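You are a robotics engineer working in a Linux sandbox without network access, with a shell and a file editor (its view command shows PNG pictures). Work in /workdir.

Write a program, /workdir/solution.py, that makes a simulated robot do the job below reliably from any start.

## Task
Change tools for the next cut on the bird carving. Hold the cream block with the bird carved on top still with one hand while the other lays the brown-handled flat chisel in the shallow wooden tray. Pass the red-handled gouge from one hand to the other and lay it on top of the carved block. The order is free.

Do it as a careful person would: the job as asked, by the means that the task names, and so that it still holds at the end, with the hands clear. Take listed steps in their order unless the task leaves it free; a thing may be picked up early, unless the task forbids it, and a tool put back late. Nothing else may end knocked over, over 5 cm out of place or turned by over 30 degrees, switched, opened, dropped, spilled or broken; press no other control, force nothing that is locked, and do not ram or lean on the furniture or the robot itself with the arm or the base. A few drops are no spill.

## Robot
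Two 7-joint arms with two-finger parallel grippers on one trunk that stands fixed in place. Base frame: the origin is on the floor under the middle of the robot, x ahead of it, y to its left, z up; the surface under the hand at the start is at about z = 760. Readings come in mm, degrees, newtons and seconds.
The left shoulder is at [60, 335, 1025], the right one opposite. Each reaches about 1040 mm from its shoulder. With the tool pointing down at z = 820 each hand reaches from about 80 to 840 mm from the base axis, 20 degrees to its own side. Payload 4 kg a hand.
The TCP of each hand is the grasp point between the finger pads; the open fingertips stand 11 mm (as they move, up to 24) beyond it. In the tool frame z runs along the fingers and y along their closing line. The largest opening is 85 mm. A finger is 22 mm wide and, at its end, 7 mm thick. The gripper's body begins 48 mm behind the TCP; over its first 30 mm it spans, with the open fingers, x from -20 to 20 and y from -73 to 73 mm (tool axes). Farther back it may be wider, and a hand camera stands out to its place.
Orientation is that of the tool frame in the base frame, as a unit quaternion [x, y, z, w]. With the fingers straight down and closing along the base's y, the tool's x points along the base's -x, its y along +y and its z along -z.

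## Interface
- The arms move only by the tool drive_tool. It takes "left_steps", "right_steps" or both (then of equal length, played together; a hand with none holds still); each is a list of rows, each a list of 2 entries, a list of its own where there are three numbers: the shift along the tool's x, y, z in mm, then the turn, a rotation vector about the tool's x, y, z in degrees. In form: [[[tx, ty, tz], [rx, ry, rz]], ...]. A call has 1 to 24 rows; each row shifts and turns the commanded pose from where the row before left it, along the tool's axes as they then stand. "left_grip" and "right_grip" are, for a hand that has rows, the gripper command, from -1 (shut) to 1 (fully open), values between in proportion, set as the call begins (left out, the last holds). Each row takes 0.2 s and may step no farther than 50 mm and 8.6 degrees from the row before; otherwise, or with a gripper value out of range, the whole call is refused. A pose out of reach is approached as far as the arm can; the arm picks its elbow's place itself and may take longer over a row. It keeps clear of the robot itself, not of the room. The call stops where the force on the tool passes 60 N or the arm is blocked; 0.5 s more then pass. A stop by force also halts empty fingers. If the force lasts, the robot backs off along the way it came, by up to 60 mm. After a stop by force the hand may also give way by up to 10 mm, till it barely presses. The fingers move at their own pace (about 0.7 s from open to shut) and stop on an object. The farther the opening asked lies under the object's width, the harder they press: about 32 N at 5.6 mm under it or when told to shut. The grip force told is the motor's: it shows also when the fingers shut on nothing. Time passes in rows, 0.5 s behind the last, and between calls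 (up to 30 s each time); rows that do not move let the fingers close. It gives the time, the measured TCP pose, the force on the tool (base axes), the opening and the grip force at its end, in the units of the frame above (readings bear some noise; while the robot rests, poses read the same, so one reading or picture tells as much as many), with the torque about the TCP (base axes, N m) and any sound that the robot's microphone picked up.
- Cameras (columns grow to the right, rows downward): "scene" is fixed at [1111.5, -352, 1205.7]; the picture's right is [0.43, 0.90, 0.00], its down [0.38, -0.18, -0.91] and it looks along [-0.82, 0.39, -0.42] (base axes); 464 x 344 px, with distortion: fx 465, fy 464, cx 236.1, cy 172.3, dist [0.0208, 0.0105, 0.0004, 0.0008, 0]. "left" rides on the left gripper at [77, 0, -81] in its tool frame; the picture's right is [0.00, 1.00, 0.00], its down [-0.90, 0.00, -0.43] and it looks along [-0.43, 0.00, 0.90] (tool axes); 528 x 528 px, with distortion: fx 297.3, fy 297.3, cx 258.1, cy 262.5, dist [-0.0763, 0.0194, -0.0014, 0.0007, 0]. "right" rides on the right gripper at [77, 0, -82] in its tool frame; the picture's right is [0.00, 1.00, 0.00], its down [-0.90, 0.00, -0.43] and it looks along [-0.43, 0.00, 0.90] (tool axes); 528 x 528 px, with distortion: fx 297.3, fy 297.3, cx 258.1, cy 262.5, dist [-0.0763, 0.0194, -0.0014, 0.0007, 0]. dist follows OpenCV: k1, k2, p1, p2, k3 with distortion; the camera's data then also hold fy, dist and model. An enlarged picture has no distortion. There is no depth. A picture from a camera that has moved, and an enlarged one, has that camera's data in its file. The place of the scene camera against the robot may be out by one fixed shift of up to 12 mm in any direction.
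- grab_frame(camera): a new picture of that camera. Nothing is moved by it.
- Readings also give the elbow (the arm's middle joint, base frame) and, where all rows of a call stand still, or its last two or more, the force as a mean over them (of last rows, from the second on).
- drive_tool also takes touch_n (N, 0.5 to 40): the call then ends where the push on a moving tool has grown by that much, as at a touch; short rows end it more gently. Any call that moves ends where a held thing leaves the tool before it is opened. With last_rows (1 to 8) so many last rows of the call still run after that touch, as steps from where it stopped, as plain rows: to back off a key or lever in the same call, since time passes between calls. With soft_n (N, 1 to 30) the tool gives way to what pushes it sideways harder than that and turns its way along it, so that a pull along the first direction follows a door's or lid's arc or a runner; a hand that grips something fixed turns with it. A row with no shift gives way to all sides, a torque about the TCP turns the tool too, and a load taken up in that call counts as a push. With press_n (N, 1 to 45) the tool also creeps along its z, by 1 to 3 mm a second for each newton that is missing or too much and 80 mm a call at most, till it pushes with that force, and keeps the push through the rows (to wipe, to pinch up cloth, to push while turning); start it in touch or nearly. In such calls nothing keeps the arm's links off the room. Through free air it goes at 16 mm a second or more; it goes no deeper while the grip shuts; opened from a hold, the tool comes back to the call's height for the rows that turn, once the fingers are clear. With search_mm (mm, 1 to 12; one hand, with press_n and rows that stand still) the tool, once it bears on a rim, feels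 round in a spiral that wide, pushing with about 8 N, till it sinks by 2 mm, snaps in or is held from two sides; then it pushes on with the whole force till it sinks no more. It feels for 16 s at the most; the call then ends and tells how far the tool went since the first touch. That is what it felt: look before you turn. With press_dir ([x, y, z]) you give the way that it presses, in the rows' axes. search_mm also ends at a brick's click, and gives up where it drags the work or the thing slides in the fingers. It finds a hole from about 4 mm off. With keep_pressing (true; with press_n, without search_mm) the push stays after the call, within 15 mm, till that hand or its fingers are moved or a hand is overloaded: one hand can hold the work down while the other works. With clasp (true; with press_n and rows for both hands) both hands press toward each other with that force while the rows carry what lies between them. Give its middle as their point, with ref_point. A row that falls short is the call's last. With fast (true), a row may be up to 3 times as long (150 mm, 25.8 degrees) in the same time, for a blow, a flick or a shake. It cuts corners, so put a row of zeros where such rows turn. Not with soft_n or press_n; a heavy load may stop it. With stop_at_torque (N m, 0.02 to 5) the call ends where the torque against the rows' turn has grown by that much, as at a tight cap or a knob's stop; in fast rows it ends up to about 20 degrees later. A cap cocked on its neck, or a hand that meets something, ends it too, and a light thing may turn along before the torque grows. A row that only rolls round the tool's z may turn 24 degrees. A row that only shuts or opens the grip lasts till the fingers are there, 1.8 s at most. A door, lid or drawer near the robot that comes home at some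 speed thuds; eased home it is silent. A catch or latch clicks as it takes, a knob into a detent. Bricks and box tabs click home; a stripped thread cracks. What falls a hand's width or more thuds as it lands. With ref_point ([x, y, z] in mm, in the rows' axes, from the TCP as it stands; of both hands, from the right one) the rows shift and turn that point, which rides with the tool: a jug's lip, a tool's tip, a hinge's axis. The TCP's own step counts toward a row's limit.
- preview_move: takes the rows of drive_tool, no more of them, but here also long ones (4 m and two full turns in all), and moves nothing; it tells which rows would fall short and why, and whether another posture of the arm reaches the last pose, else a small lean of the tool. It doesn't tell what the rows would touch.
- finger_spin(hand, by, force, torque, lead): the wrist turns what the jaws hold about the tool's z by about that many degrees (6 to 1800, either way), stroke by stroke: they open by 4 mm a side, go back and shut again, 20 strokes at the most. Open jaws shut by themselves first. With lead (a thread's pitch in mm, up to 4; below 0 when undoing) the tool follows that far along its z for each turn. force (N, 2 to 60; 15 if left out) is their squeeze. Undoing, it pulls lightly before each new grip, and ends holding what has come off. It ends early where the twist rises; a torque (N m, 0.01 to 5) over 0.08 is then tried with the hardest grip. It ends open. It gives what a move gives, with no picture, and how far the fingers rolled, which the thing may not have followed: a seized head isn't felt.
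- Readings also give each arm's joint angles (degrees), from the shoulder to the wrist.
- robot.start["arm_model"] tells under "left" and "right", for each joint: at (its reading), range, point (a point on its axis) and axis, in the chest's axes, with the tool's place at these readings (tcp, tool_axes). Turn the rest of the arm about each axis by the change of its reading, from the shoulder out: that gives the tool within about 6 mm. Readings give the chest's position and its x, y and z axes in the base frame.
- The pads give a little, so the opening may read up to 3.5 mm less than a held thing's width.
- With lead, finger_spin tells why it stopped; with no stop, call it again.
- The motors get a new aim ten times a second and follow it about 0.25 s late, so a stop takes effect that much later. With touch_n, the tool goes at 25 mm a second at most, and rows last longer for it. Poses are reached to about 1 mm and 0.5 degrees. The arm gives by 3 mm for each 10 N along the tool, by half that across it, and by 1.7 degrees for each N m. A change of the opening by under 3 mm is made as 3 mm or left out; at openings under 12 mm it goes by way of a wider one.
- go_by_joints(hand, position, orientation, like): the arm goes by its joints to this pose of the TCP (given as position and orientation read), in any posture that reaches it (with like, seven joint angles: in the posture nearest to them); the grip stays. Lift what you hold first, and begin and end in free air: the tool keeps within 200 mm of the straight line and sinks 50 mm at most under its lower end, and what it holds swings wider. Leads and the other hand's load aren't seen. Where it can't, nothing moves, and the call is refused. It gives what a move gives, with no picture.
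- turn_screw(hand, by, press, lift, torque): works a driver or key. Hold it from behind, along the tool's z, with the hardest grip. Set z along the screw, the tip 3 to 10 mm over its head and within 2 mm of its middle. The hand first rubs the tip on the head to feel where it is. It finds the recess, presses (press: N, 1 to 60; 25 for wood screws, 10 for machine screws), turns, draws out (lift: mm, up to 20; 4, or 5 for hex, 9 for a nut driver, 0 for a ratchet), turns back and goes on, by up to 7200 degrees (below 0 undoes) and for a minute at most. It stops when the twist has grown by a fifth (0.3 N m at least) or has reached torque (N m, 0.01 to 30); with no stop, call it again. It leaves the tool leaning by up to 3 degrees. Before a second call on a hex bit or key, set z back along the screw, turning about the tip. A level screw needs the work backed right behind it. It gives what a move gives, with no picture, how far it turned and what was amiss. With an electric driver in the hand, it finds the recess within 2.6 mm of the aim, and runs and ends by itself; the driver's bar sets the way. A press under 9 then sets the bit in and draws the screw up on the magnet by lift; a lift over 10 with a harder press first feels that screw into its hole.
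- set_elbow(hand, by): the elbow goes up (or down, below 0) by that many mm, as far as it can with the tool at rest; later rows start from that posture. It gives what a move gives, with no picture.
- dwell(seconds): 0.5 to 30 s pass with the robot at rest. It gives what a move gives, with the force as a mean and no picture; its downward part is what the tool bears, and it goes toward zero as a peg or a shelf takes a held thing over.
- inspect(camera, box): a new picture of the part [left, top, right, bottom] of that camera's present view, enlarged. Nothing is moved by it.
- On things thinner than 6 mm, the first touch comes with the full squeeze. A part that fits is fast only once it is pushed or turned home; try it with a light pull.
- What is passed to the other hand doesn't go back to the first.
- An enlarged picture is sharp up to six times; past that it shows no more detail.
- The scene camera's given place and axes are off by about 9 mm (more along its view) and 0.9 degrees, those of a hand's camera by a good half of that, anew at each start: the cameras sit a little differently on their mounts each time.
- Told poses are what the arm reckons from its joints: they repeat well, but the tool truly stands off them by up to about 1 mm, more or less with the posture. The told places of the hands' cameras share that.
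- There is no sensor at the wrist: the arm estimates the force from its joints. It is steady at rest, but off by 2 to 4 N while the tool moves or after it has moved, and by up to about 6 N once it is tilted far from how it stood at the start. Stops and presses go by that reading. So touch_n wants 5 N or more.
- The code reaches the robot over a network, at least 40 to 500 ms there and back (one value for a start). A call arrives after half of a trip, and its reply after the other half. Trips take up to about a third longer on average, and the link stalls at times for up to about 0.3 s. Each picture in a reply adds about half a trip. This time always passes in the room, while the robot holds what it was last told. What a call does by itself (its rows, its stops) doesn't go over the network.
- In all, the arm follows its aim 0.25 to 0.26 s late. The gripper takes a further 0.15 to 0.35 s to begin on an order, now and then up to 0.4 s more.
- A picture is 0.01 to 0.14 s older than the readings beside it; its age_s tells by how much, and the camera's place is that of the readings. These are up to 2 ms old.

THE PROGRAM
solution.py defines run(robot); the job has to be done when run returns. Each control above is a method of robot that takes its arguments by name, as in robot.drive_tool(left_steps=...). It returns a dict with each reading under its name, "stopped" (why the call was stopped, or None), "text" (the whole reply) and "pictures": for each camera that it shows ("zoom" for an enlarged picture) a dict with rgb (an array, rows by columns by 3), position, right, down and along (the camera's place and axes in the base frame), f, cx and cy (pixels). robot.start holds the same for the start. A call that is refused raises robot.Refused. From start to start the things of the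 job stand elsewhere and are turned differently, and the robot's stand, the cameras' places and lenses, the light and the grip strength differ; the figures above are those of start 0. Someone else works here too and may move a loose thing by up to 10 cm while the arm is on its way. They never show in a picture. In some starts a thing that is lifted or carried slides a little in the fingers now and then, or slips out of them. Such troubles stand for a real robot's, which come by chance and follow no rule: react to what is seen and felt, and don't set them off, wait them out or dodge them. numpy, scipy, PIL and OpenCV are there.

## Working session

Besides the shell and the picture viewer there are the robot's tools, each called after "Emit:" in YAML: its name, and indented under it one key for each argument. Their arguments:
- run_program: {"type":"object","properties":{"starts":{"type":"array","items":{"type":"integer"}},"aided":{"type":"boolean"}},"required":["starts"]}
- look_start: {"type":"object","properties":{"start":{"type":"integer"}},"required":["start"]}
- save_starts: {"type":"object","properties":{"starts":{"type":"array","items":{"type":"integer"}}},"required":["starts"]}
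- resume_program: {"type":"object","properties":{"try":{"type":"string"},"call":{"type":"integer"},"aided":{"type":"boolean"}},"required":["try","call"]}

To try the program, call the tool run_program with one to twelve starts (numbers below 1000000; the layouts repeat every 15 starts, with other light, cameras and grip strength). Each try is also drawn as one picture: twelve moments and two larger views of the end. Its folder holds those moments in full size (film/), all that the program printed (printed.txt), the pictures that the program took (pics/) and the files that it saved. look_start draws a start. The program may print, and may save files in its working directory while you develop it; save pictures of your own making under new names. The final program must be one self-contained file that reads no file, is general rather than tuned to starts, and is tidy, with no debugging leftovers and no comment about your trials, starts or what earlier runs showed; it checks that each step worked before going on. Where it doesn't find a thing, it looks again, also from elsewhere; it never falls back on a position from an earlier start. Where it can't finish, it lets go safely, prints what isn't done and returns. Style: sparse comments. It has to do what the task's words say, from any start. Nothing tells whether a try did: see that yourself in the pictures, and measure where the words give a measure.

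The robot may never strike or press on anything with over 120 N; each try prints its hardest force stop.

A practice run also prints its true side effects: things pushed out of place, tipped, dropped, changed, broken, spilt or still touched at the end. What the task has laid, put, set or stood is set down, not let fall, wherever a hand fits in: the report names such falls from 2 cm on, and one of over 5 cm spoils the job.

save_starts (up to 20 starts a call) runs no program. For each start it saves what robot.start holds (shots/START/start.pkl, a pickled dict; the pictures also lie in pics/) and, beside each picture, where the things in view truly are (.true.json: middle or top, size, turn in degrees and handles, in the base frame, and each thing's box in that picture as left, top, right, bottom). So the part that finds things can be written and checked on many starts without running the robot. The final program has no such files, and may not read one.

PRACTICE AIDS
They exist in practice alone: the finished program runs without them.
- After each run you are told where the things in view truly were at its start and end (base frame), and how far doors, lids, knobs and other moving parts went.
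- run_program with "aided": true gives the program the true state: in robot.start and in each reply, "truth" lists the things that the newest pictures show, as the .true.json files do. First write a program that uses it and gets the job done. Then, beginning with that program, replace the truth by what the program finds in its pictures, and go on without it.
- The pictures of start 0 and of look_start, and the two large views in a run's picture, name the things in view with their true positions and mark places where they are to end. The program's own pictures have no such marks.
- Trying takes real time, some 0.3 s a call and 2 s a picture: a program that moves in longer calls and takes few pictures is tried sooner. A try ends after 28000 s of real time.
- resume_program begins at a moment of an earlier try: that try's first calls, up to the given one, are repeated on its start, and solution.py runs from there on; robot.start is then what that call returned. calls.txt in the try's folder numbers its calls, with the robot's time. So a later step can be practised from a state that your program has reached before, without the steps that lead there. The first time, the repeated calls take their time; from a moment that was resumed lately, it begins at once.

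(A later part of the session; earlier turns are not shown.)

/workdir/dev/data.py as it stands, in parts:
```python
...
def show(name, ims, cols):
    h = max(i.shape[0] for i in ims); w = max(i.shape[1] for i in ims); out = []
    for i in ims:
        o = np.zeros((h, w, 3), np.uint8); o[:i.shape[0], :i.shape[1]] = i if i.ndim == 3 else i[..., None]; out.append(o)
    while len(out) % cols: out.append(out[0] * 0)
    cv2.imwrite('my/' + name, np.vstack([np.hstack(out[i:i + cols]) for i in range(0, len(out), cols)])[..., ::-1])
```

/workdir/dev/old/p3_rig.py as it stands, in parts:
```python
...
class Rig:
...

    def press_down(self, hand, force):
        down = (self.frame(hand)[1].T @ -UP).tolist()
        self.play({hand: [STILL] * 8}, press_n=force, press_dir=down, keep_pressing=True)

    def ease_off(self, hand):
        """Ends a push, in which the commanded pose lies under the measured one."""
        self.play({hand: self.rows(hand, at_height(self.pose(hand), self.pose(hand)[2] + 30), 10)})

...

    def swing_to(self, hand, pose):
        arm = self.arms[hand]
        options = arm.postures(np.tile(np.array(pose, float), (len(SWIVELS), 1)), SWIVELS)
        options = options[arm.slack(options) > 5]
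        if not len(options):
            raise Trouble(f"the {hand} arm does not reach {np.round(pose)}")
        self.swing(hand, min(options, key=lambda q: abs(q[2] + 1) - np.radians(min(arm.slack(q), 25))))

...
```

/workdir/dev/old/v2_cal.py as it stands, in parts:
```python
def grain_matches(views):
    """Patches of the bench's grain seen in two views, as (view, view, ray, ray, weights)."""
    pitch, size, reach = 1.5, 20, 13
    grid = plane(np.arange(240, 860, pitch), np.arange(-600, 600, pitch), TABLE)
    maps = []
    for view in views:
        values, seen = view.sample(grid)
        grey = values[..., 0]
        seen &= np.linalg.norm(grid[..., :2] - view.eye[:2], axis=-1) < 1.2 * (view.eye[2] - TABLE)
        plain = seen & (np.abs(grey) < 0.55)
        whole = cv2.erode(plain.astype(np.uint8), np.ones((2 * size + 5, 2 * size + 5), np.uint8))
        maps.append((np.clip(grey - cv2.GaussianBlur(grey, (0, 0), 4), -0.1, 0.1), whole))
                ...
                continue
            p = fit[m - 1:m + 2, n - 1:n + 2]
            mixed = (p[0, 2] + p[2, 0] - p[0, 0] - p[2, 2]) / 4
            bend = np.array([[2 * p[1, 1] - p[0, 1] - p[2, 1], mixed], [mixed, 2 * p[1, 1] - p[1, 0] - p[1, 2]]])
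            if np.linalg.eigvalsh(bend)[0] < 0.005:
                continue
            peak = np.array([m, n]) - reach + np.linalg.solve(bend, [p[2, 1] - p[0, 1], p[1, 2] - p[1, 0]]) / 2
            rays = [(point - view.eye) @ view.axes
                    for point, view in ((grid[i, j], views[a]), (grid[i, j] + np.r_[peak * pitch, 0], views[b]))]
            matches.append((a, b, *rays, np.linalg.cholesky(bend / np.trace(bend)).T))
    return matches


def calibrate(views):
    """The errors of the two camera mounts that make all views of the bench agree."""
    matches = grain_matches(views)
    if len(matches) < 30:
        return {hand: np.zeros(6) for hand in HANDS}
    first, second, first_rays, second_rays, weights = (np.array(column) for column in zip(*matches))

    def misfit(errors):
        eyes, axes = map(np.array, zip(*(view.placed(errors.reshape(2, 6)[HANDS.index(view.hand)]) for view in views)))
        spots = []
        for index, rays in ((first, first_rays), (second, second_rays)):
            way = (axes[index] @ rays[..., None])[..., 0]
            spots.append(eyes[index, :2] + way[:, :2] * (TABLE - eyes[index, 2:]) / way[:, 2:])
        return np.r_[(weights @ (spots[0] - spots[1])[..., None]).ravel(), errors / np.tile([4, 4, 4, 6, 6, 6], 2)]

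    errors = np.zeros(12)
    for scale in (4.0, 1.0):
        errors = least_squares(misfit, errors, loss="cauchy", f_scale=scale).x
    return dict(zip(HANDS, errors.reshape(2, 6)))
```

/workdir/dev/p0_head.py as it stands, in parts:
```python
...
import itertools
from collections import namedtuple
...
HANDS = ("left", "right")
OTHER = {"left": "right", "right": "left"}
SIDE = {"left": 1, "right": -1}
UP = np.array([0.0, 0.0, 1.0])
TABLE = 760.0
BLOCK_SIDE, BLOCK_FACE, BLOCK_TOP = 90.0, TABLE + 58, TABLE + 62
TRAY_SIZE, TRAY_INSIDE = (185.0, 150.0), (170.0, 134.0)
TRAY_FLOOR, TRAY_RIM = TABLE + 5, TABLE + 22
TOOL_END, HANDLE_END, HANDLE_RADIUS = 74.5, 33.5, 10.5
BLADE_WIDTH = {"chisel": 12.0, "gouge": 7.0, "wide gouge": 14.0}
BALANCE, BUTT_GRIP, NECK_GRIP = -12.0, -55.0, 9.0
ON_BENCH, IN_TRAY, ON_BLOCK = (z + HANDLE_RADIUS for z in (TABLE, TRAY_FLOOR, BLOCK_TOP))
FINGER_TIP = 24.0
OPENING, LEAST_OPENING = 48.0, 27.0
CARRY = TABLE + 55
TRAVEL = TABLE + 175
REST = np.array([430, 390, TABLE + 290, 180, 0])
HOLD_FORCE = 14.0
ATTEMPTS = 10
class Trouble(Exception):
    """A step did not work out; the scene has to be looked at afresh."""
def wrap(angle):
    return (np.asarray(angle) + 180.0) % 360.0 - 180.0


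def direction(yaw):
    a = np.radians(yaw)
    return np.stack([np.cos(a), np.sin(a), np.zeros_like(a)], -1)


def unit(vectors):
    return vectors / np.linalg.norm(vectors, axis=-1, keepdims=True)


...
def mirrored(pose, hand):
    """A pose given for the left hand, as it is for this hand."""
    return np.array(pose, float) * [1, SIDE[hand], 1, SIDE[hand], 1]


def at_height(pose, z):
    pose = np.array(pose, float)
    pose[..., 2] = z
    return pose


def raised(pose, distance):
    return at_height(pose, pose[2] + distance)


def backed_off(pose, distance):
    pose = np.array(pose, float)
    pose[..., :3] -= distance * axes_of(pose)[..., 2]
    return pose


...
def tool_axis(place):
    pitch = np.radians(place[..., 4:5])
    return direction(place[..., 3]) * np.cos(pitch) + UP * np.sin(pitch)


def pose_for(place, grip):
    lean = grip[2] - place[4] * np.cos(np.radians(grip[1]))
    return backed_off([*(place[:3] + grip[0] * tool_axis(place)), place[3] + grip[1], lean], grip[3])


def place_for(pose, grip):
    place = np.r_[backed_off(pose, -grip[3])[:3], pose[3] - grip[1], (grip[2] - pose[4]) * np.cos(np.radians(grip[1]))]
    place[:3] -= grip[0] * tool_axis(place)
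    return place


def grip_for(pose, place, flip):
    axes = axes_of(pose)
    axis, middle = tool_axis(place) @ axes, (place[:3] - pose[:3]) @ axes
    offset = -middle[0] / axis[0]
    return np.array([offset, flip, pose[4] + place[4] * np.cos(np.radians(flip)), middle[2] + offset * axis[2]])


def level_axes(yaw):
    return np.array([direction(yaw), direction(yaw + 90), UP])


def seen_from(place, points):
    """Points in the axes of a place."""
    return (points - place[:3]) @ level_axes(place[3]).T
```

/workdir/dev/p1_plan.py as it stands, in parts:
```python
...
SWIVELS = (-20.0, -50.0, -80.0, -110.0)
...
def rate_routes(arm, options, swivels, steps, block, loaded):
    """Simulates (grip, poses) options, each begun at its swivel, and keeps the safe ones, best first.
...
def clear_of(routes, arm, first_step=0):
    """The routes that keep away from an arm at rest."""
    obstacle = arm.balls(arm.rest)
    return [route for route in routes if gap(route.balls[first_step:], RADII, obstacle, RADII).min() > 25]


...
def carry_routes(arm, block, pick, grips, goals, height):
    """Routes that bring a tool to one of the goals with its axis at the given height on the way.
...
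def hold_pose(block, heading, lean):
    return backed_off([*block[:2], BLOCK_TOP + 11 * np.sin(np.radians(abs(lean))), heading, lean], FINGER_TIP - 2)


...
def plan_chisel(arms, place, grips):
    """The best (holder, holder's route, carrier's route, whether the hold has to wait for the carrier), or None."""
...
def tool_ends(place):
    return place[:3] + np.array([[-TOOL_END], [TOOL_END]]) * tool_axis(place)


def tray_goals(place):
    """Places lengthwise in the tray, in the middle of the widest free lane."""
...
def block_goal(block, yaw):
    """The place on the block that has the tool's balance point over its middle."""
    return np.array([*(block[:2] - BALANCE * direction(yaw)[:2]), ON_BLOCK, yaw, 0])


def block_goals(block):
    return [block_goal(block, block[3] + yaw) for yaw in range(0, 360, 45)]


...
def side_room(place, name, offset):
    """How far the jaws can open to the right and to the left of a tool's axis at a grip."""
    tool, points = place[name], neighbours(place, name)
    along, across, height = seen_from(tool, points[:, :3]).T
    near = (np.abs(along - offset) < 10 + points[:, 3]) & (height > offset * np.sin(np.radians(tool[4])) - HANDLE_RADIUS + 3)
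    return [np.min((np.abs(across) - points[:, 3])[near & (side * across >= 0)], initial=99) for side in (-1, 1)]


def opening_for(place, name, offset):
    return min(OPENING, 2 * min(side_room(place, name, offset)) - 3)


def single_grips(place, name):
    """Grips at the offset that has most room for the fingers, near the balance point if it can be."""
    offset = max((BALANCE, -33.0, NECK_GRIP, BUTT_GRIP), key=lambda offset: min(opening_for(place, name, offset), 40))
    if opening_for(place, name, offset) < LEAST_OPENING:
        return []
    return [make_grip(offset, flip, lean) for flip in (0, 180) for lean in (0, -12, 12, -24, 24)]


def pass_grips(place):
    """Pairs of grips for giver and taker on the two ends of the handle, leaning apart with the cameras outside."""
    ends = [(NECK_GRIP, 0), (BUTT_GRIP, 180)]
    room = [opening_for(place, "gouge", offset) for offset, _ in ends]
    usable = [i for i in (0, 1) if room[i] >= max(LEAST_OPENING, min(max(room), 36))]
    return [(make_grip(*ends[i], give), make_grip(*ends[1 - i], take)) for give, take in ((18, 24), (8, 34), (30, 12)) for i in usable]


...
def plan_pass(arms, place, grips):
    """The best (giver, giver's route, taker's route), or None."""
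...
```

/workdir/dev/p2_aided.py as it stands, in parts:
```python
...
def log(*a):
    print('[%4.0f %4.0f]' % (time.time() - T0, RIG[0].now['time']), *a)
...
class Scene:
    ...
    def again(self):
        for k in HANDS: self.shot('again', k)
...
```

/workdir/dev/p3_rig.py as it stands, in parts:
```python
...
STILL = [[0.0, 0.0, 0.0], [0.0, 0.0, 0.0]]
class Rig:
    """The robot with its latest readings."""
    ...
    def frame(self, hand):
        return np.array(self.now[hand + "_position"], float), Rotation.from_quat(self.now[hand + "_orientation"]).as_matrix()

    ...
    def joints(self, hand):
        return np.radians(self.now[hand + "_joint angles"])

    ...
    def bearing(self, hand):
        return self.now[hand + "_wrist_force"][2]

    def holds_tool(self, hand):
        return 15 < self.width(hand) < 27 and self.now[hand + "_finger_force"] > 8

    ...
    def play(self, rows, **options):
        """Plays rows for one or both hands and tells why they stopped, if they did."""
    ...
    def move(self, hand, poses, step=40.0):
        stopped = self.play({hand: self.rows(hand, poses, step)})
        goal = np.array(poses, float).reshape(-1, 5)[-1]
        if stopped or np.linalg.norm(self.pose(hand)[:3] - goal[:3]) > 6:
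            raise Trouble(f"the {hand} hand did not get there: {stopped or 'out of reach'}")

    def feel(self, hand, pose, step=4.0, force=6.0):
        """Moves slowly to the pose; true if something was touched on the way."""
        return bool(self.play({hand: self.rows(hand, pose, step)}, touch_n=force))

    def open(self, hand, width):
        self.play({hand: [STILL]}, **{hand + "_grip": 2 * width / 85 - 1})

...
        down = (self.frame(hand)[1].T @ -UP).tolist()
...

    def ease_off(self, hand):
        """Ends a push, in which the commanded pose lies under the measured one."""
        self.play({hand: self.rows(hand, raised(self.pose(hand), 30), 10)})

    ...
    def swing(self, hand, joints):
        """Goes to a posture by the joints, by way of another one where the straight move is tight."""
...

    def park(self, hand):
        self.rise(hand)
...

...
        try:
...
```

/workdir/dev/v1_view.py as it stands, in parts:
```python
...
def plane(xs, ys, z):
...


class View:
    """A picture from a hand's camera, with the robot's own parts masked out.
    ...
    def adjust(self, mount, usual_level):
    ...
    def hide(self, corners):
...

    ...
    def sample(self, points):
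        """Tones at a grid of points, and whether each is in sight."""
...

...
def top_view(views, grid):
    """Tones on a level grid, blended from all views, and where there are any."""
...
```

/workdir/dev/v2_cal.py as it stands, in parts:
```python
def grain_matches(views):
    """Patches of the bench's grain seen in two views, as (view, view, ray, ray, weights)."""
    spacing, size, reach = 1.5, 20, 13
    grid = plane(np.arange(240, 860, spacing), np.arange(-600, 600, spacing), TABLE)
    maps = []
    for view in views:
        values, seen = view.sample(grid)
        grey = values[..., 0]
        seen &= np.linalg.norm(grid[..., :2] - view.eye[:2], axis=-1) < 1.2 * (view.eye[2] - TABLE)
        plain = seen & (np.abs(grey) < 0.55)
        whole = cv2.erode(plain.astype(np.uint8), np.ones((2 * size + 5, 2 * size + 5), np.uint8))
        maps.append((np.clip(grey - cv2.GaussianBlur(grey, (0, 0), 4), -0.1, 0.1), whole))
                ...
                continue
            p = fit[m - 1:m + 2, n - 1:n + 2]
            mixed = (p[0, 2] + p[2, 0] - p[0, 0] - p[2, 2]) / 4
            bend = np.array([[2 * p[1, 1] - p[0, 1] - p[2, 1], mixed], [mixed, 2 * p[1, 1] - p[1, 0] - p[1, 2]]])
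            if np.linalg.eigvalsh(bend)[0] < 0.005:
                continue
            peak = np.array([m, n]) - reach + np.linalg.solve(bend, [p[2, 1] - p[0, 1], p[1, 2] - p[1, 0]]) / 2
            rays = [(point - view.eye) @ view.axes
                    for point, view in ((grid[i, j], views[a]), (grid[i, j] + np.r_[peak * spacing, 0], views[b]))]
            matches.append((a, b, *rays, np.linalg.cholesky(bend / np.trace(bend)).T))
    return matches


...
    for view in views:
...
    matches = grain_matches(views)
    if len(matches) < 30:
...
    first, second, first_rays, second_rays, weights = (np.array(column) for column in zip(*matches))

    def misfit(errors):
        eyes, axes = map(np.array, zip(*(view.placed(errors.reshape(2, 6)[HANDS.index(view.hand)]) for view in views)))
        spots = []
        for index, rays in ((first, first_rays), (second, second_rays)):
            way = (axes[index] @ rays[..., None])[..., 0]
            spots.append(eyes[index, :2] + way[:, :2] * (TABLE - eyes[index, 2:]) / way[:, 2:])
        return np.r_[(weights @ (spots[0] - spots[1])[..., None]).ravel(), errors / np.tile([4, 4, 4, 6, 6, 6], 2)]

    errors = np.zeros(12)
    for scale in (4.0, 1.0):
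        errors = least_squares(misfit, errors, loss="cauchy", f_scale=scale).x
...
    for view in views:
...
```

```bash
cd /workdir; cat > dev/v3_find.py <<'E'


# ---------------------------------------------------------------- finding things

BOXES = {"block": (BLOCK_SIDE, BLOCK_SIDE, BLOCK_FACE), "tray": (*TRAY_SIZE, TRAY_RIM)}
PROBES = np.linspace(-1, 1, 12)
BOX_SHARES, TOOL_SHARES = np.full(4, 0.25), np.array([0.24, 0.24, 0.11, 0.2, 0.07, 0.07, 0.07])
HANDLE_PATCH = np.linspace(-66, 26, 47), np.linspace(-6, 6, 7)
STEEL_PATCH = np.linspace(42, 70, 15), np.linspace(-2, 2, 3)

Sighting = namedtuple("Sighting", "place quality")


def box_outline(name, places, eye):
    """Points and outward normals of a box's silhouette: the foot of a side that faces the eye, else its top."""
    length, width, top = BOXES[name]
    normals = direction(places[:, 3:4] + [0, 90, 180, 270])[:, :, None]
    reach, span = np.array([[length, width] * 2, [width, length] * 2])[..., None, None] / 2
    points = places[:, None, None, :3] + reach * normals + (span - 6) * PROBES[:, None] * np.cross(UP, normals)
    foot = TABLE + (6 * (np.abs(PROBES) < 0.6) if name == "block" else 1)
    points[..., 2] = np.where(((eye - points) * normals).sum(-1) > 0, foot, top)
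    return points, normals


def tool_outline(name, places, eye):
    """Points and outward normals of the handle's sides, butt and neck, and of the blade's sides and tip."""
    middle, axis = places[:, None, :3], tool_axis(places)[:, None]
    across = unit(np.cross(axis, eye - middle))
    facing = np.cross(across, axis)
    slant = np.sign(((eye - middle + TOOL_END * axis) * axis).sum(-1, keepdims=True))
    line = PROBES[:, None]
    points = [(-24 + 44 * line) * axis + side * HANDLE_RADIUS * across for side in (1, -1)]
    points += [end * axis + 3 * line * across + lift * facing for end, lift in ((-TOOL_END, 6.5 * slant), (HANDLE_END, 7.5))]
    points += [(61 + 10 * line) * axis + side * BLADE_WIDTH[name] / 2 * across for side in (1, -1)]
    points += [TOOL_END * axis + 2 * line * across]
    return middle[:, None] + np.stack(points, 1), np.stack([across, -across, -axis, axis, across, -across, axis], 1)


def saturated(strength):
    return 0.8 * np.tanh(strength) + 0.25 * np.tanh(strength / 4)


def contrast(name, step):
    """How much a step in tone, inside less outside, looks like an edge of the thing; about 1 at most."""
    if name in BOXES:
        return saturated(step @ np.float32([4, 0, 4 if name == "tray" else 0]))
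    return saturated(np.sqrt(step ** 2 @ np.float32([16, 80, 50])))


def likeness(name, tones):
    """From 0 to 1: whether the tones could be those of the thing, with or without a sheen on it."""
    light, red, yellow = np.moveaxis(tones, -1, 0)
    margins = {"block": [(light - 0.25) / 2, 0.1 - yellow],
               "tray": [light / 2, yellow],
               "chisel": [(0.5 - light) / 2, (light + 0.55) / 2, red + 0.06, 0.22 - yellow, 0.17 - np.abs(red - yellow - 0.05)],
               "gouge": [red - yellow - 0.17],
               "wide gouge": [(light - 0.1) / 2, yellow - red + 0.06]}[name]
    return np.clip(np.min(margins, 0) / 0.08 + 0.5, 0, 1)


def greyer(handle, steel):
    return np.clip((handle - steel) @ np.float32([0, 1, 1]) / 0.25, 0, 1)


def evidence(name, places, views, blur):
    """For each place and edge: how clearly the views show it, and how much of it is in sight."""
    total, weights, sight = 0.0, 0.0, 0.0
    for view in views:
        points, normals = (box_outline if name in BOXES else tool_outline)(name, places, view.eye)
        reach = max(blur, 1.4 * np.linalg.norm(view.eye - places[0, :3]) / view.picture["f"])
        (inner, inner_seen), (outer, outer_seen) = (view.sample(points + way * reach * normals) for way in (-1, 1))
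        pieces = points.shape[:2] + (4, 3)
        seen = (inner_seen & outer_seen).reshape(pieces).all(-1)
        step = (inner - outer).reshape(pieces + (3,)).mean(-2)
        found = contrast(name, step)
        if name not in BOXES:
            found[:, 3] = saturated(10 * step[:, 3, :, 1])
        weight = view.weight(places[0, :3]) * seen
        total, weights, sight = total + weight * found, weights + weight, np.maximum(sight, seen)
    return total.sum(-1) / np.maximum(weights.sum(-1), 1e-9), sight.mean(-1)


def best_near(name, place, views, spans, blur):
    """The best fitting place among those at the given steps along, across, up, in yaw and in pitch."""
    steps = np.array(list(itertools.product(*spans)), float)
    places = place + np.c_[steps[:, :3] @ level_axes(place[3]), steps[:, 3:]]
    clear, sight = evidence(name, places, views, blur)
    scores = np.where(sight > 0, clear, 0.3) @ (BOX_SHARES if name in BOXES else TOOL_SHARES)
    return places[np.argmax(scores - np.abs(steps) @ [4e-4, 4e-4, 1e-3, 4e-4, 1e-3])]


def fit(name, place, views, afloat=False):
    """Moves the place to where the outline fits best; with afloat, in height and pitch too."""
    along, across = [np.arange(-6, 7, 3)] * 2 if name in BOXES else (np.arange(-12, 13, 3), np.arange(-4, 5, 2))
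    place = best_near(name, place, views, (along, across, (-6, 0, 6, 12) if afloat else [0], (-2, 0, 2), [0]), 2.5)
    for size in (2.0, 2.0, 2.0, 1.0, 1.0, 0.5, 0.5):
        step = np.array([0, -size, size])
        rise = 2 * step if afloat else [0]
        place = best_near(name, place, views, (step, step, rise, 0.8 * step, rise), size + 0.5)
    return place


def clearness(name, place, views):
    """From 0 to about 1: whether all edges of the outline that are in sight show, and enough of them are."""
    clear, sight = (rows[0] for rows in evidence(name, place[None], views, 1.0))
    shown = sight > 0
    if shown.sum() < 2:
        return 0.0
    return np.exp(np.log(np.maximum(clear[shown], 0.15)).mean()) * (0.7 + 0.3 * sight.mean())


def looks(name, place, views):
    """From 0 to 1: how well what lies inside the outline suits the thing; a block has to be carved."""
    def inside(along, across):
        return top_view(views, place[:3] + plane(along, across, 0.0) @ [tool_axis(place), direction(place[3] + 90), UP])

    if name in BOXES:
        tones, seen = inside(*(np.arange(-0.38 * side, 0.38 * side, 1.5) for side in BOXES[name][:2]))
        if not seen.any():
            return 0.0
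        relief = np.abs(tones[..., 0] - cv2.medianBlur(tones[..., 0], 5))[seen].mean()
        return min(likeness(name, tones[seen]).mean() / 0.65, 1) * (min(relief / 0.012, 1) ** 2 if name == "block" else 1)
    (handle, seen), (steel, steel_seen) = inside(*HANDLE_PATCH), inside(*STEEL_PATCH)
    rows = handle[seen.all(1)]
    if len(rows) < 3:
        return 0.0
    uneven = np.linalg.norm(rows.std(0).mean(0) * [2.5, 3 if name == "gouge" else 8, 6])
    grey = greyer(rows.mean((0, 1)), np.median(steel[steel_seen], 0)) if steel_seen.mean() > 0.5 else 0.8
    return likeness(name, rows).mean() * np.exp(-1.5 * uneven ** 2) * (0.4 + 0.6 * grey)


def candidates(name, views, middle, reach, count):
    """Places within reach (in x and y) of a middle where a top view at its height shows something like the thing."""
    spacing = 2.0
    grid = middle[:3] + plane(*(np.arange(-r, r, spacing) for r in reach), 0.0)
    tones, seen = top_view(views, grid)
    seen = cv2.erode(np.float32(seen), np.ones((5, 5), np.uint8))
    slopes = np.gradient(cv2.GaussianBlur(tones, (0, 0), 1.2 if name in BOXES else 0.6), axis=(0, 1))
    like = likeness(name, tones) * seen

    def mean_over(image, along, across, yaw):
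        cells = np.rint(plane(along, across, 0.0).reshape(-1, 3) @ level_axes(yaw)[:, :2] / spacing).astype(int)
        half = np.abs(cells).max()
        kernel = np.zeros((2 * half + 1,) * 2, np.float32)
        np.add.at(kernel, tuple(cells.T + half), 1 / len(cells))
        return cv2.filter2D(np.float32(image), -1, kernel, borderType=cv2.BORDER_CONSTANT)

    def edge(yaw, distance, first, last):
        over, beside = (contrast(name, -2 * (x * slopes[0] + y * slopes[1])) for x, y, _ in np.float32(level_axes(yaw)[:2]))
        return mean_over((over - 0.7 * np.abs(beside)) * seen, np.array([distance]), np.linspace(first, last, 60), yaw)

    def score(yaw):
        if name in BOXES:
            halves = np.array(BOXES[name][:2]) / 2
            edges = [edge(yaw + 90 * k, halves[k % 2], -halves[1 - k % 2], halves[1 - k % 2]) for k in range(4)]
            inside = mean_over(like, *(np.linspace(-half, half, 40) for half in halves), yaw)
            return (np.mean(edges, 0) + np.sort(edges, 0)[1]) * inside
        edges = [edge(yaw + 90, HANDLE_RADIUS, -25, 70), edge(yaw - 90, HANDLE_RADIUS, -70, 25)]
        steel = greyer(mean_over(tones, *HANDLE_PATCH, yaw), mean_over(tones, *STEEL_PATCH, yaw))
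        return (np.mean(edges, 0) + np.min(edges, 0)) * mean_over(like, *HANDLE_PATCH, yaw) ** 2 * (0.2 + 0.8 * steel)

    best, best_yaw = np.zeros(seen.shape), np.zeros(seen.shape)
    for yaw in np.arange(0, {"block": 90, "tray": 180}.get(name, 360), 5.0):
        scores = score(yaw)
        best, best_yaw = np.maximum(best, scores), np.where(scores > best, yaw, best_yaw)
    places = []
    while len(places) < count and best.max() > 0.05:
        cell = np.unravel_index(np.argmax(best), best.shape)
        places.append(np.r_[grid[cell], best_yaw[cell], 0])
        best[np.linalg.norm(grid - grid[cell], axis=-1) < 30] = 0
    return places


def best_sighting(name, guesses, views, afloat=False):
    places = [fit(name, guess, views, afloat) for guess in guesses]
    sightings = [Sighting(place, clearness(name, place, views) * looks(name, place, views)) for place in places]
    return max(sightings, key=lambda sighting: sighting.quality, default=Sighting(None, 0.0))


def settled(place):
    """A tool that is about level and at the height of a support lies on that support."""
    support = min((ON_BENCH, IN_TRAY, ON_BLOCK), key=lambda z: abs(z - place[2]))
    return np.r_[place[:2], support, place[3], 0] if abs(support - place[2]) < 4 and abs(place[4]) < 5 else place
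E
cat > dev/v4_scene.py <<'E'


# ---------------------------------------------------------------- the scene

TOURS = ([(380, 200, 320, 180, 0), (590, 200, 290, 180, 0), (560, 240, 290, 270, 0), (700, 190, 250, 355, -20),
          (640, 370, 260, 270, -10)],
         [(380, 170, 240, 180, -20), (500, 170, 230, 250, -15), (650, 170, 230, 300, -20), (700, 330, 230, 340, -20),
          (500, 400, 240, 260, -20)])
BENCH_MIDDLE, BENCH_REACH = np.array([570.0, 0.0, TABLE]), (370, 560)
SURE, LIKELY = 0.5, 0.28


class Scene:
    """Where the things are, as far as the hands' cameras have shown."""

    def __init__(self, rig):
        self.rig, self.place = rig, {}
        self.mounts = self.levels = None

    def look(self, hand):
        view = View(self.rig, hand, self.rig.robot.grab_frame(camera=hand)["pictures"][hand])
        if self.mounts:
            view.adjust(self.mounts[hand], self.levels[hand])
        return view

    def tour(self, lookouts):
        """Pictures from both hands along a round that begins and ends at rest."""
        rig, views = self.rig, []
        for pose in [raised(lookout, TABLE) for lookout in lookouts] + [REST]:
            stopped = rig.play({hand: rig.rows(hand, mirrored(pose, hand), 45) for hand in HANDS})
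            if stopped:
                raise Trouble(f"the look round was stopped: {stopped}")
            views += [self.look(hand) for hand in HANDS]
        if not self.mounts:
            self.levels = {hand: np.median([view.level for view in views if view.hand == hand], 0) for hand in HANDS}
            self.mounts = calibrate(views, self.levels)
        return views

    def survey(self, needed):
        """Finds all things afresh, with a second round of pictures if a needed one does not show."""
        earlier, views = self.place, []
        self.rig.park_both()
        for lookouts in TOURS:
            views += self.tour(lookouts)
            self.place = {}
            for name in ("block", "tray", "wide gouge", "chisel", "gouge"):
                sighting = self.search(name, views, earlier.get(name))
                if sighting.quality > SURE:
                    self.place[name] = sighting.place if name in BOXES else settled(sighting.place)
            missing = [name for name in needed if name not in self.place]
            if not missing:
                return
        raise Trouble(f"not found: {', '.join(missing)}")

    def search(self, name, views, last_seen):
        tool = name not in BOXES
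        sighting = best_sighting(name, [] if last_seen is None else [last_seen], views, tool)
        if sighting.quality > 0.7:
            return sighting
        areas = [] if name == "wide gouge" else [(at_height(BENCH_MIDDLE, ON_BENCH if tool else BOXES[name][2]), BENCH_REACH, 8)]
        areas += [(at_height(self.place[support], z), (170, 170), 3)
                  for support, z in (("tray", IN_TRAY + 4), ("block", ON_BLOCK)) if tool and support in self.place]
        found = best_sighting(name, [guess for area in areas for guess in candidates(name, views, *area)], views, tool)
        return max(sighting, found, key=lambda option: option.quality)

    def check(self, name, view, tolerance):
        """Finds a thing again from close by; it must not have moved by more than the tolerance."""
        before = self.place[name]
        sighting = best_sighting(name, [before] + candidates(name, [view], before, (200, 200), 2), [view])
        if sighting.quality < LIKELY:
            raise Trouble(f"the {name} is not seen where it was")
        after, period = sighting.place, {"block": 90, "tray": 180}.get(name, 360)
        after[3] = before[3] + (after[3] - before[3] + period / 2) % period - period / 2
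        self.place[name] = after
        if np.linalg.norm((after - before)[:4]) > tolerance:
            raise Trouble(f"the {name} has been moved")

    def in_hand(self, name, hand, grip, views):
        """The grip as the views show it; one view tells the offset only. The tool is then masked in them."""
        pose = self.rig.pose(hand)
        place = expected = place_for(pose, grip)
        seen = (fit(name, expected, views, True) if len(views) > 1 else
                best_near(name, expected, views, (np.arange(-14, 15), (-1.5, 0, 1.5), [0], [0], [0]), 1.5))
        ends_clear, ends_sight = (rows[0, 2:4] for rows in evidence(name, seen[None], views, 1.5))
        if clearness(name, seen, views) > 0.45 and (ends_clear * ends_sight).max() > 0.55:
            place = seen
        for view in views:
            view.hide(place[:3] + box((-82, 82), (-14, 14), (-16, 16)) @ level_axes(place[3]))
        return grip_for(pose, place, grip[1])

    def chisel_in_tray(self):
        chisel = self.place["chisel"]
        ends = seen_from(self.place["tray"], tool_ends(chisel))[:, :2]
        return (np.abs(ends) < np.array(TRAY_INSIDE) / 2 + 4).all() and chisel[2] < IN_TRAY + 5

    def gouge_on_block(self):
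        gouge = self.place["gouge"]
        balance = seen_from(self.place["block"], gouge[:3] + BALANCE * tool_axis(gouge))[:2]
        return np.abs(balance).max() < BLOCK_SIDE / 2 - 15 and abs(gouge[2] - ON_BLOCK) < 8
E
python3 - <<'E'
s=open('/workdir/dev/v2_cal.py').read()
s=s.replace('''def calibrate(views):
    """The errors of the two camera mounts that make all views of the bench agree."""
    matches = grain_matches(views)
    if len(matches) < 30:
        return {hand: np.zeros(6) for hand in HANDS}
''','''def calibrate(views, levels):
    """The errors of the two camera mounts that make all views of the bench agree; the views are adjusted to them."""
    mounts = {hand: np.zeros(6) for hand in HANDS}
    for view in views:
        view.adjust(mounts[view.hand], levels[view.hand])
    matches = grain_matches(views)
    if len(matches) < 30:
        return mounts
''').replace('''    return dict(zip(HANDS, errors.reshape(2, 6)))
''','''    mounts = dict(zip(HANDS, errors.reshape(2, 6)))
    for view in views:
        view.adjust(mounts[view.hand], levels[view.hand])
    return mounts
''').replace("pitch, size, reach","spacing, size, reach").replace("860, pitch","860, spacing").replace("600, pitch","600, spacing").replace("peak * pitch","peak * spacing")
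open('/workdir/dev/v2_cal.py','w').write(s)

s=open('/workdir/dev/p3_rig.py').read()
s=s.replace("at_height(self.pose(hand), self.pose(hand)[2] + 30)","raised(self.pose(hand), 30)")
s=s.replace('''    def press_down(self, hand, force):
        down = (self.frame(hand)[1].T @ -UP).tolist()
        self.play({hand: [STILL] * 8}, press_n=force, press_dir=down, keep_pressing=True)
''','''    def press_down(self, hand, force, rows=(STILL,) * 8):
        down = (self.frame(hand)[1].T @ -UP).tolist()
        self.play({hand: list(rows)}, press_n=force, press_dir=down, keep_pressing=True)
''')
a=s.index('    def swing_to(')
s=s[:a]+'''    def park(self, hand):
        self.rise(hand)
        if np.abs(self.arms[hand].rest - self.joints(hand)).max() > 0.15:
            self.swing(hand, self.arms[hand].rest)

    def park_both(self):
        """Parks the outer hand first, or the other one if that is in its way."""
        first, second = sorted(HANDS, key=lambda hand: -SIDE[hand] * self.pose(hand)[1])
        try:
            self.park(first)
        except Trouble:
            self.park(second)
            second = first
        self.park(second)
'''
open('/workdir/dev/p3_rig.py','w').write(s)
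E
cat > dev/p4_job.py <<'E'


# ---------------------------------------------------------------- the job

class Job:
    def __init__(self, robot):
        self.rig = Rig(robot)
        self.scene = Scene(self.rig)
        self.taker = None
        self.set_down = set()
        self.trails = {}

    def check(self, name, hand, tolerance=25.0):
        self.scene.check(name, self.scene.look(hand), tolerance)
        return self.scene.place[name]

    def hold_block(self, hand, route):
        """Presses on the block's top with the fingertips; gives the force that the hand read before."""
        rig = self.rig
        rig.open(hand, 40)
        rig.swing(hand, route.joints[0])
        pose = hold_pose(self.check("block", hand), *route.poses[-1, 3:])
        rig.move(hand, raised(pose, 25))
        self.check("block", hand, 14)
        free = rig.bearing(hand)
        if not rig.feel(hand, raised(pose, -14)) or abs(rig.pose(hand)[2] - pose[2]) > 9:
            raise Trouble("the block's top is not where it was seen")
        rig.press_down(hand, HOLD_FORCE)
        self.keep_holding(hand, free)
        return free

    def keep_holding(self, hand, free):
        if self.rig.bearing(hand) - free < HOLD_FORCE / 2:
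            self.rig.press_down(hand, HOLD_FORCE)
        if self.rig.bearing(hand) - free < HOLD_FORCE / 3:
            raise Trouble("the hand does not bear on the block")

    def make_room(self, name, hands):
        """Draws a tool away from what it lies against, with the fingertips on its handle."""
        rig, place = self.rig, self.scene.place
        right, left = side_room(place, name, BALANCE)
        away = np.r_[direction(place[name][3] + (90 if left > right else -90)), 0, 0]
        for hand in sorted(hands, key=lambda hand: -SIDE[hand] * place[name][1]):
            touches = [pose_for(place[name], [BALANCE, flip, 0, FINGER_TIP + HANDLE_RADIUS]) + 2 * away for flip in (0, 180)]
            options = [(np.zeros(4), [at_height(touch, TRAVEL), touch]) for touch in touches for _ in SWIVELS]
            routes = clear_of(rate_routes(rig.arms[hand], options, SWIVELS * 2, (2,), place["block"], slice(0, 0)), rig.arms[OTHER[hand]])
            if routes:
                touch = routes[0].poses[1]
                rig.open(hand, 0)
                rig.swing(hand, routes[0].joints[0])
                rig.move(hand, raised(touch, 20))
                if rig.feel(hand, raised(touch, -8)):
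                    rig.press_down(hand, 6, rig.rows(hand, rig.pose(hand) + 30 * away, 3))
                break
        raise Trouble(f"the fingers had no room beside the {name}")

    def pick_up(self, name, hand, route):
        rig = self.rig
        rig.open(hand, OPENING)
        rig.swing(hand, route.joints[0])
        rig.move(hand, raised(pose_for(self.check(name, hand), route.grip), 45))
        grasp = pose_for(self.check(name, hand, 12), route.grip)
        opening = max(opening_for(self.scene.place, name, route.grip[0]), LEAST_OPENING)
        if opening < OPENING:
            rig.open(hand, opening)
        rig.move(hand, raised(grasp, 28))
        if rig.feel(hand, grasp, step=5):
            if rig.pose(hand)[2] - grasp[2] > 7:
                raise Trouble(f"the fingers landed on something before they were round the {name}")
            rig.move(hand, raised(rig.pose(hand), 3.5))
        self.set_down.discard(name)
        rig.open(hand, 0)
        if not rig.holds_tool(hand):
            raise Trouble(f"the fingers missed the {name}")
        self.trails[hand] = [grasp]
        self.carry(name, hand, [at_height(grasp, route.poses[2, 2]), *route.poses[3:5]])

    def carry(self, name, hand, poses):
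        poses, trail = np.array(poses, float).reshape(-1, 5), self.trails[hand]
        self.rig.move(hand, poses, step=25)
        if not self.rig.holds_tool(hand):
            raise Trouble(f"the {name} slipped out")
        poses[:, 3] += trail[-1][3] + wrap(poses[0, 3] - trail[-1][3]) - poses[0, 3]
        trail.extend(poses)

    def lay(self, name, hand, pose):
        """Lowers the tool until it is borne, and lets go."""
        rig = self.rig
        self.carry(name, hand, raised(pose, 22))
        touched = rig.feel(hand, raised(pose, -10), step=2.5, force=5)
        if not rig.holds_tool(hand):
            raise Trouble(f"the {name} slipped out")
        if not touched or rig.pose(hand)[2] - pose[2] > 14:
            raise Trouble(f"the {name} did not meet its support at the height that was seen")
        self.let_go(hand)
        self.set_down.add(name)

    def let_go(self, hand):
        self.rig.open(hand, 36)
        self.rig.ease_off(hand)
        self.rig.rise(hand)

    def lay_chisel(self):
        rig, scene = self.rig, self.scene
        grips = single_grips(scene.place, "chisel")
        plan = plan_chisel(rig.arms, scene.place, grips) if grips else self.make_room("chisel", HANDS)
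        if not plan:
            raise Trouble("no way to reach block, chisel and tray together")
        holder, hold, route, late = plan
        hand = OTHER[holder]
        if late:
            self.pick_up("chisel", hand, route)
        free = self.hold_block(holder, hold)
        if not late:
            self.pick_up("chisel", hand, route)
        view = scene.look(hand)
        grip = scene.in_hand("chisel", hand, route.grip, [view])
        scene.check("tray", view, 30)
        goal = min(tray_goals(scene.place), key=lambda goal: abs(wrap(goal[3] + grip[1] - rig.pose(hand)[3])))
        self.keep_holding(holder, free)
        self.lay("chisel", hand, pose_for(goal, grip))
        scene.place["chisel"] = goal
        self.check("chisel", hand)
        if not scene.chisel_in_tray():
            raise Trouble("the chisel does not lie in the tray")
        rig.ease_off(holder)
        rig.park_both()

    def take_over(self, giver, give_grip, route):
        """Closes the other hand on the free end of the gouge's handle; gives its grip."""
        rig, scene, taker = self.rig, self.scene, OTHER[giver]
        rig.open(taker, OPENING)
        rig.swing(taker, route.joints[0])
        for _ in range(3):
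            give_grip = scene.in_hand("gouge", giver, give_grip, [scene.look(giver), scene.look(taker)])
            if not rig.holds_tool(giver):
                raise Trouble("the gouge slipped out")
            spacing = abs(NECK_GRIP - BUTT_GRIP) * np.sign(route.grip[0] - give_grip[0])
            grip = np.r_[np.clip(give_grip[0] + spacing, BUTT_GRIP - 6, NECK_GRIP + 6), route.grip[1:]]
            grasp = pose_for(place_for(rig.pose(giver), give_grip), grip)
            rig.move(taker, backed_off(grasp, 40))
            if not rig.feel(taker, grasp, step=5):
                rig.open(taker, 0)
                if rig.holds_tool(taker):
                    self.trails[taker] = [raised(grasp, ON_BENCH - CARRY), grasp]
                    return grip
                rig.open(taker, OPENING)
            rig.move(taker, backed_off(grasp, 115))
        raise Trouble("the second hand did not get hold of the gouge")

    def pass_gouge(self):
        """Picks up the gouge and passes it; gives the taker's grip with the gouge over the block."""
        rig, place = self.rig, self.scene.place
        grips = pass_grips(place)
        plan = plan_pass(rig.arms, place, grips) if grips else self.make_room("gouge", HANDS)
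        if not plan:
            raise Trouble("no way to pass the gouge")
        giver, give, take = plan
        taker = OTHER[giver]
        self.pick_up("gouge", giver, give)
        self.carry("gouge", giver, give.poses[5])
        try:
            grip = self.take_over(giver, give.grip, take)
        except Trouble:
            rig.park(taker)
            raise
        rig.open(giver, OPENING)
        self.taker = taker
        rig.move(giver, backed_off(rig.pose(giver), 115))
        rig.park(giver)
        self.carry("gouge", taker, take.poses[2:4])
        return grip

    def fetch_gouge(self):
        """Once passed, the gouge stays with the taker: that hand alone picks it up again."""
        arms, place = self.rig.arms, self.scene.place
        grips = single_grips(place, "gouge") or self.make_room("gouge", [self.taker])
        routes = carry_routes(arms[self.taker], place["block"], place["gouge"], grips, block_goals(place["block"]), ON_BLOCK + 35)
        routes = clear_of(routes, arms[OTHER[self.taker]])
        if not routes:
            raise Trouble(f"the {self.taker} hand does not reach the gouge")
        self.pick_up("gouge", self.taker, routes[0])
        return routes[0].grip

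    def lay_gouge(self):
        scene = self.scene
        grip = self.fetch_gouge() if self.taker else self.pass_gouge()
        view = scene.look(self.taker)
        grip = scene.in_hand("gouge", self.taker, grip, [view])
        scene.check("block", view, 40)
        goal = block_goal(scene.place["block"], self.rig.pose(self.taker)[3] - grip[1])
        self.lay("gouge", self.taker, pose_for(goal, grip))
        scene.place["gouge"] = goal

    def put_back(self, hand):
        """Takes a held tool back along the way that it came and sets it down."""
        rig, trail = self.rig, self.trails.get(hand, [])
        if len(trail) > 1:
            with suppress(Trouble):
                rig.move(hand, trail[:0:-1], step=25)
        if rig.holds_tool(hand):
            rig.feel(hand, at_height(rig.pose(hand), TABLE + 10), force=5)
        self.let_go(hand)

    def recover(self):
        """Leaves both hands empty and clear of things."""
        rig = self.rig
        for hand in HANDS:
            if rig.holds_tool(hand):
                with suppress(Trouble):
                    self.put_back(hand)
        for hand in HANDS:
            with suppress(Trouble):
                if rig.pose(hand)[2] < TRAVEL - 30:
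                    rig.ease_off(hand)
                rig.open(hand, OPENING)
        with suppress(Trouble):
            rig.park_both()

    def work(self):
        """Looks, does what is still to do, and goes on until a look shows nothing left; gives what is not done."""
        scene = self.scene
        steps = {"chisel": (self.lay_chisel, scene.chisel_in_tray), "gouge": (self.lay_gouge, scene.gouge_on_block)}
        tries, undone = dict.fromkeys(steps, 0), list(steps)
        while True:
            wanted = [name for name in steps if tries[name] < ATTEMPTS]
            current = next((name for name in wanted if name in undone), None)
            try:
                scene.survey(["block", "tray", *wanted])
                undone = [name for name, (_, holds) in steps.items() if not (name in self.set_down and name in scene.place and holds())]
                if "gouge" not in undone or not set(wanted) & set(undone):
                    return undone
                for current in [name for name in wanted if name in undone]:
                    tries[current] += 1
                    steps[current][0]()
            except Trouble as trouble:
                print(f"Trouble: {trouble}")
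                self.recover()


def run(robot):
    job = Job(robot)
    undone = job.work()
    for name in undone:
        print(f"Not done: {name}")
E
sed -i 's/^from collections import namedtuple/from collections import namedtuple\nfrom contextlib import suppress/' dev/p0_head.py
```

```text
(no output)
```

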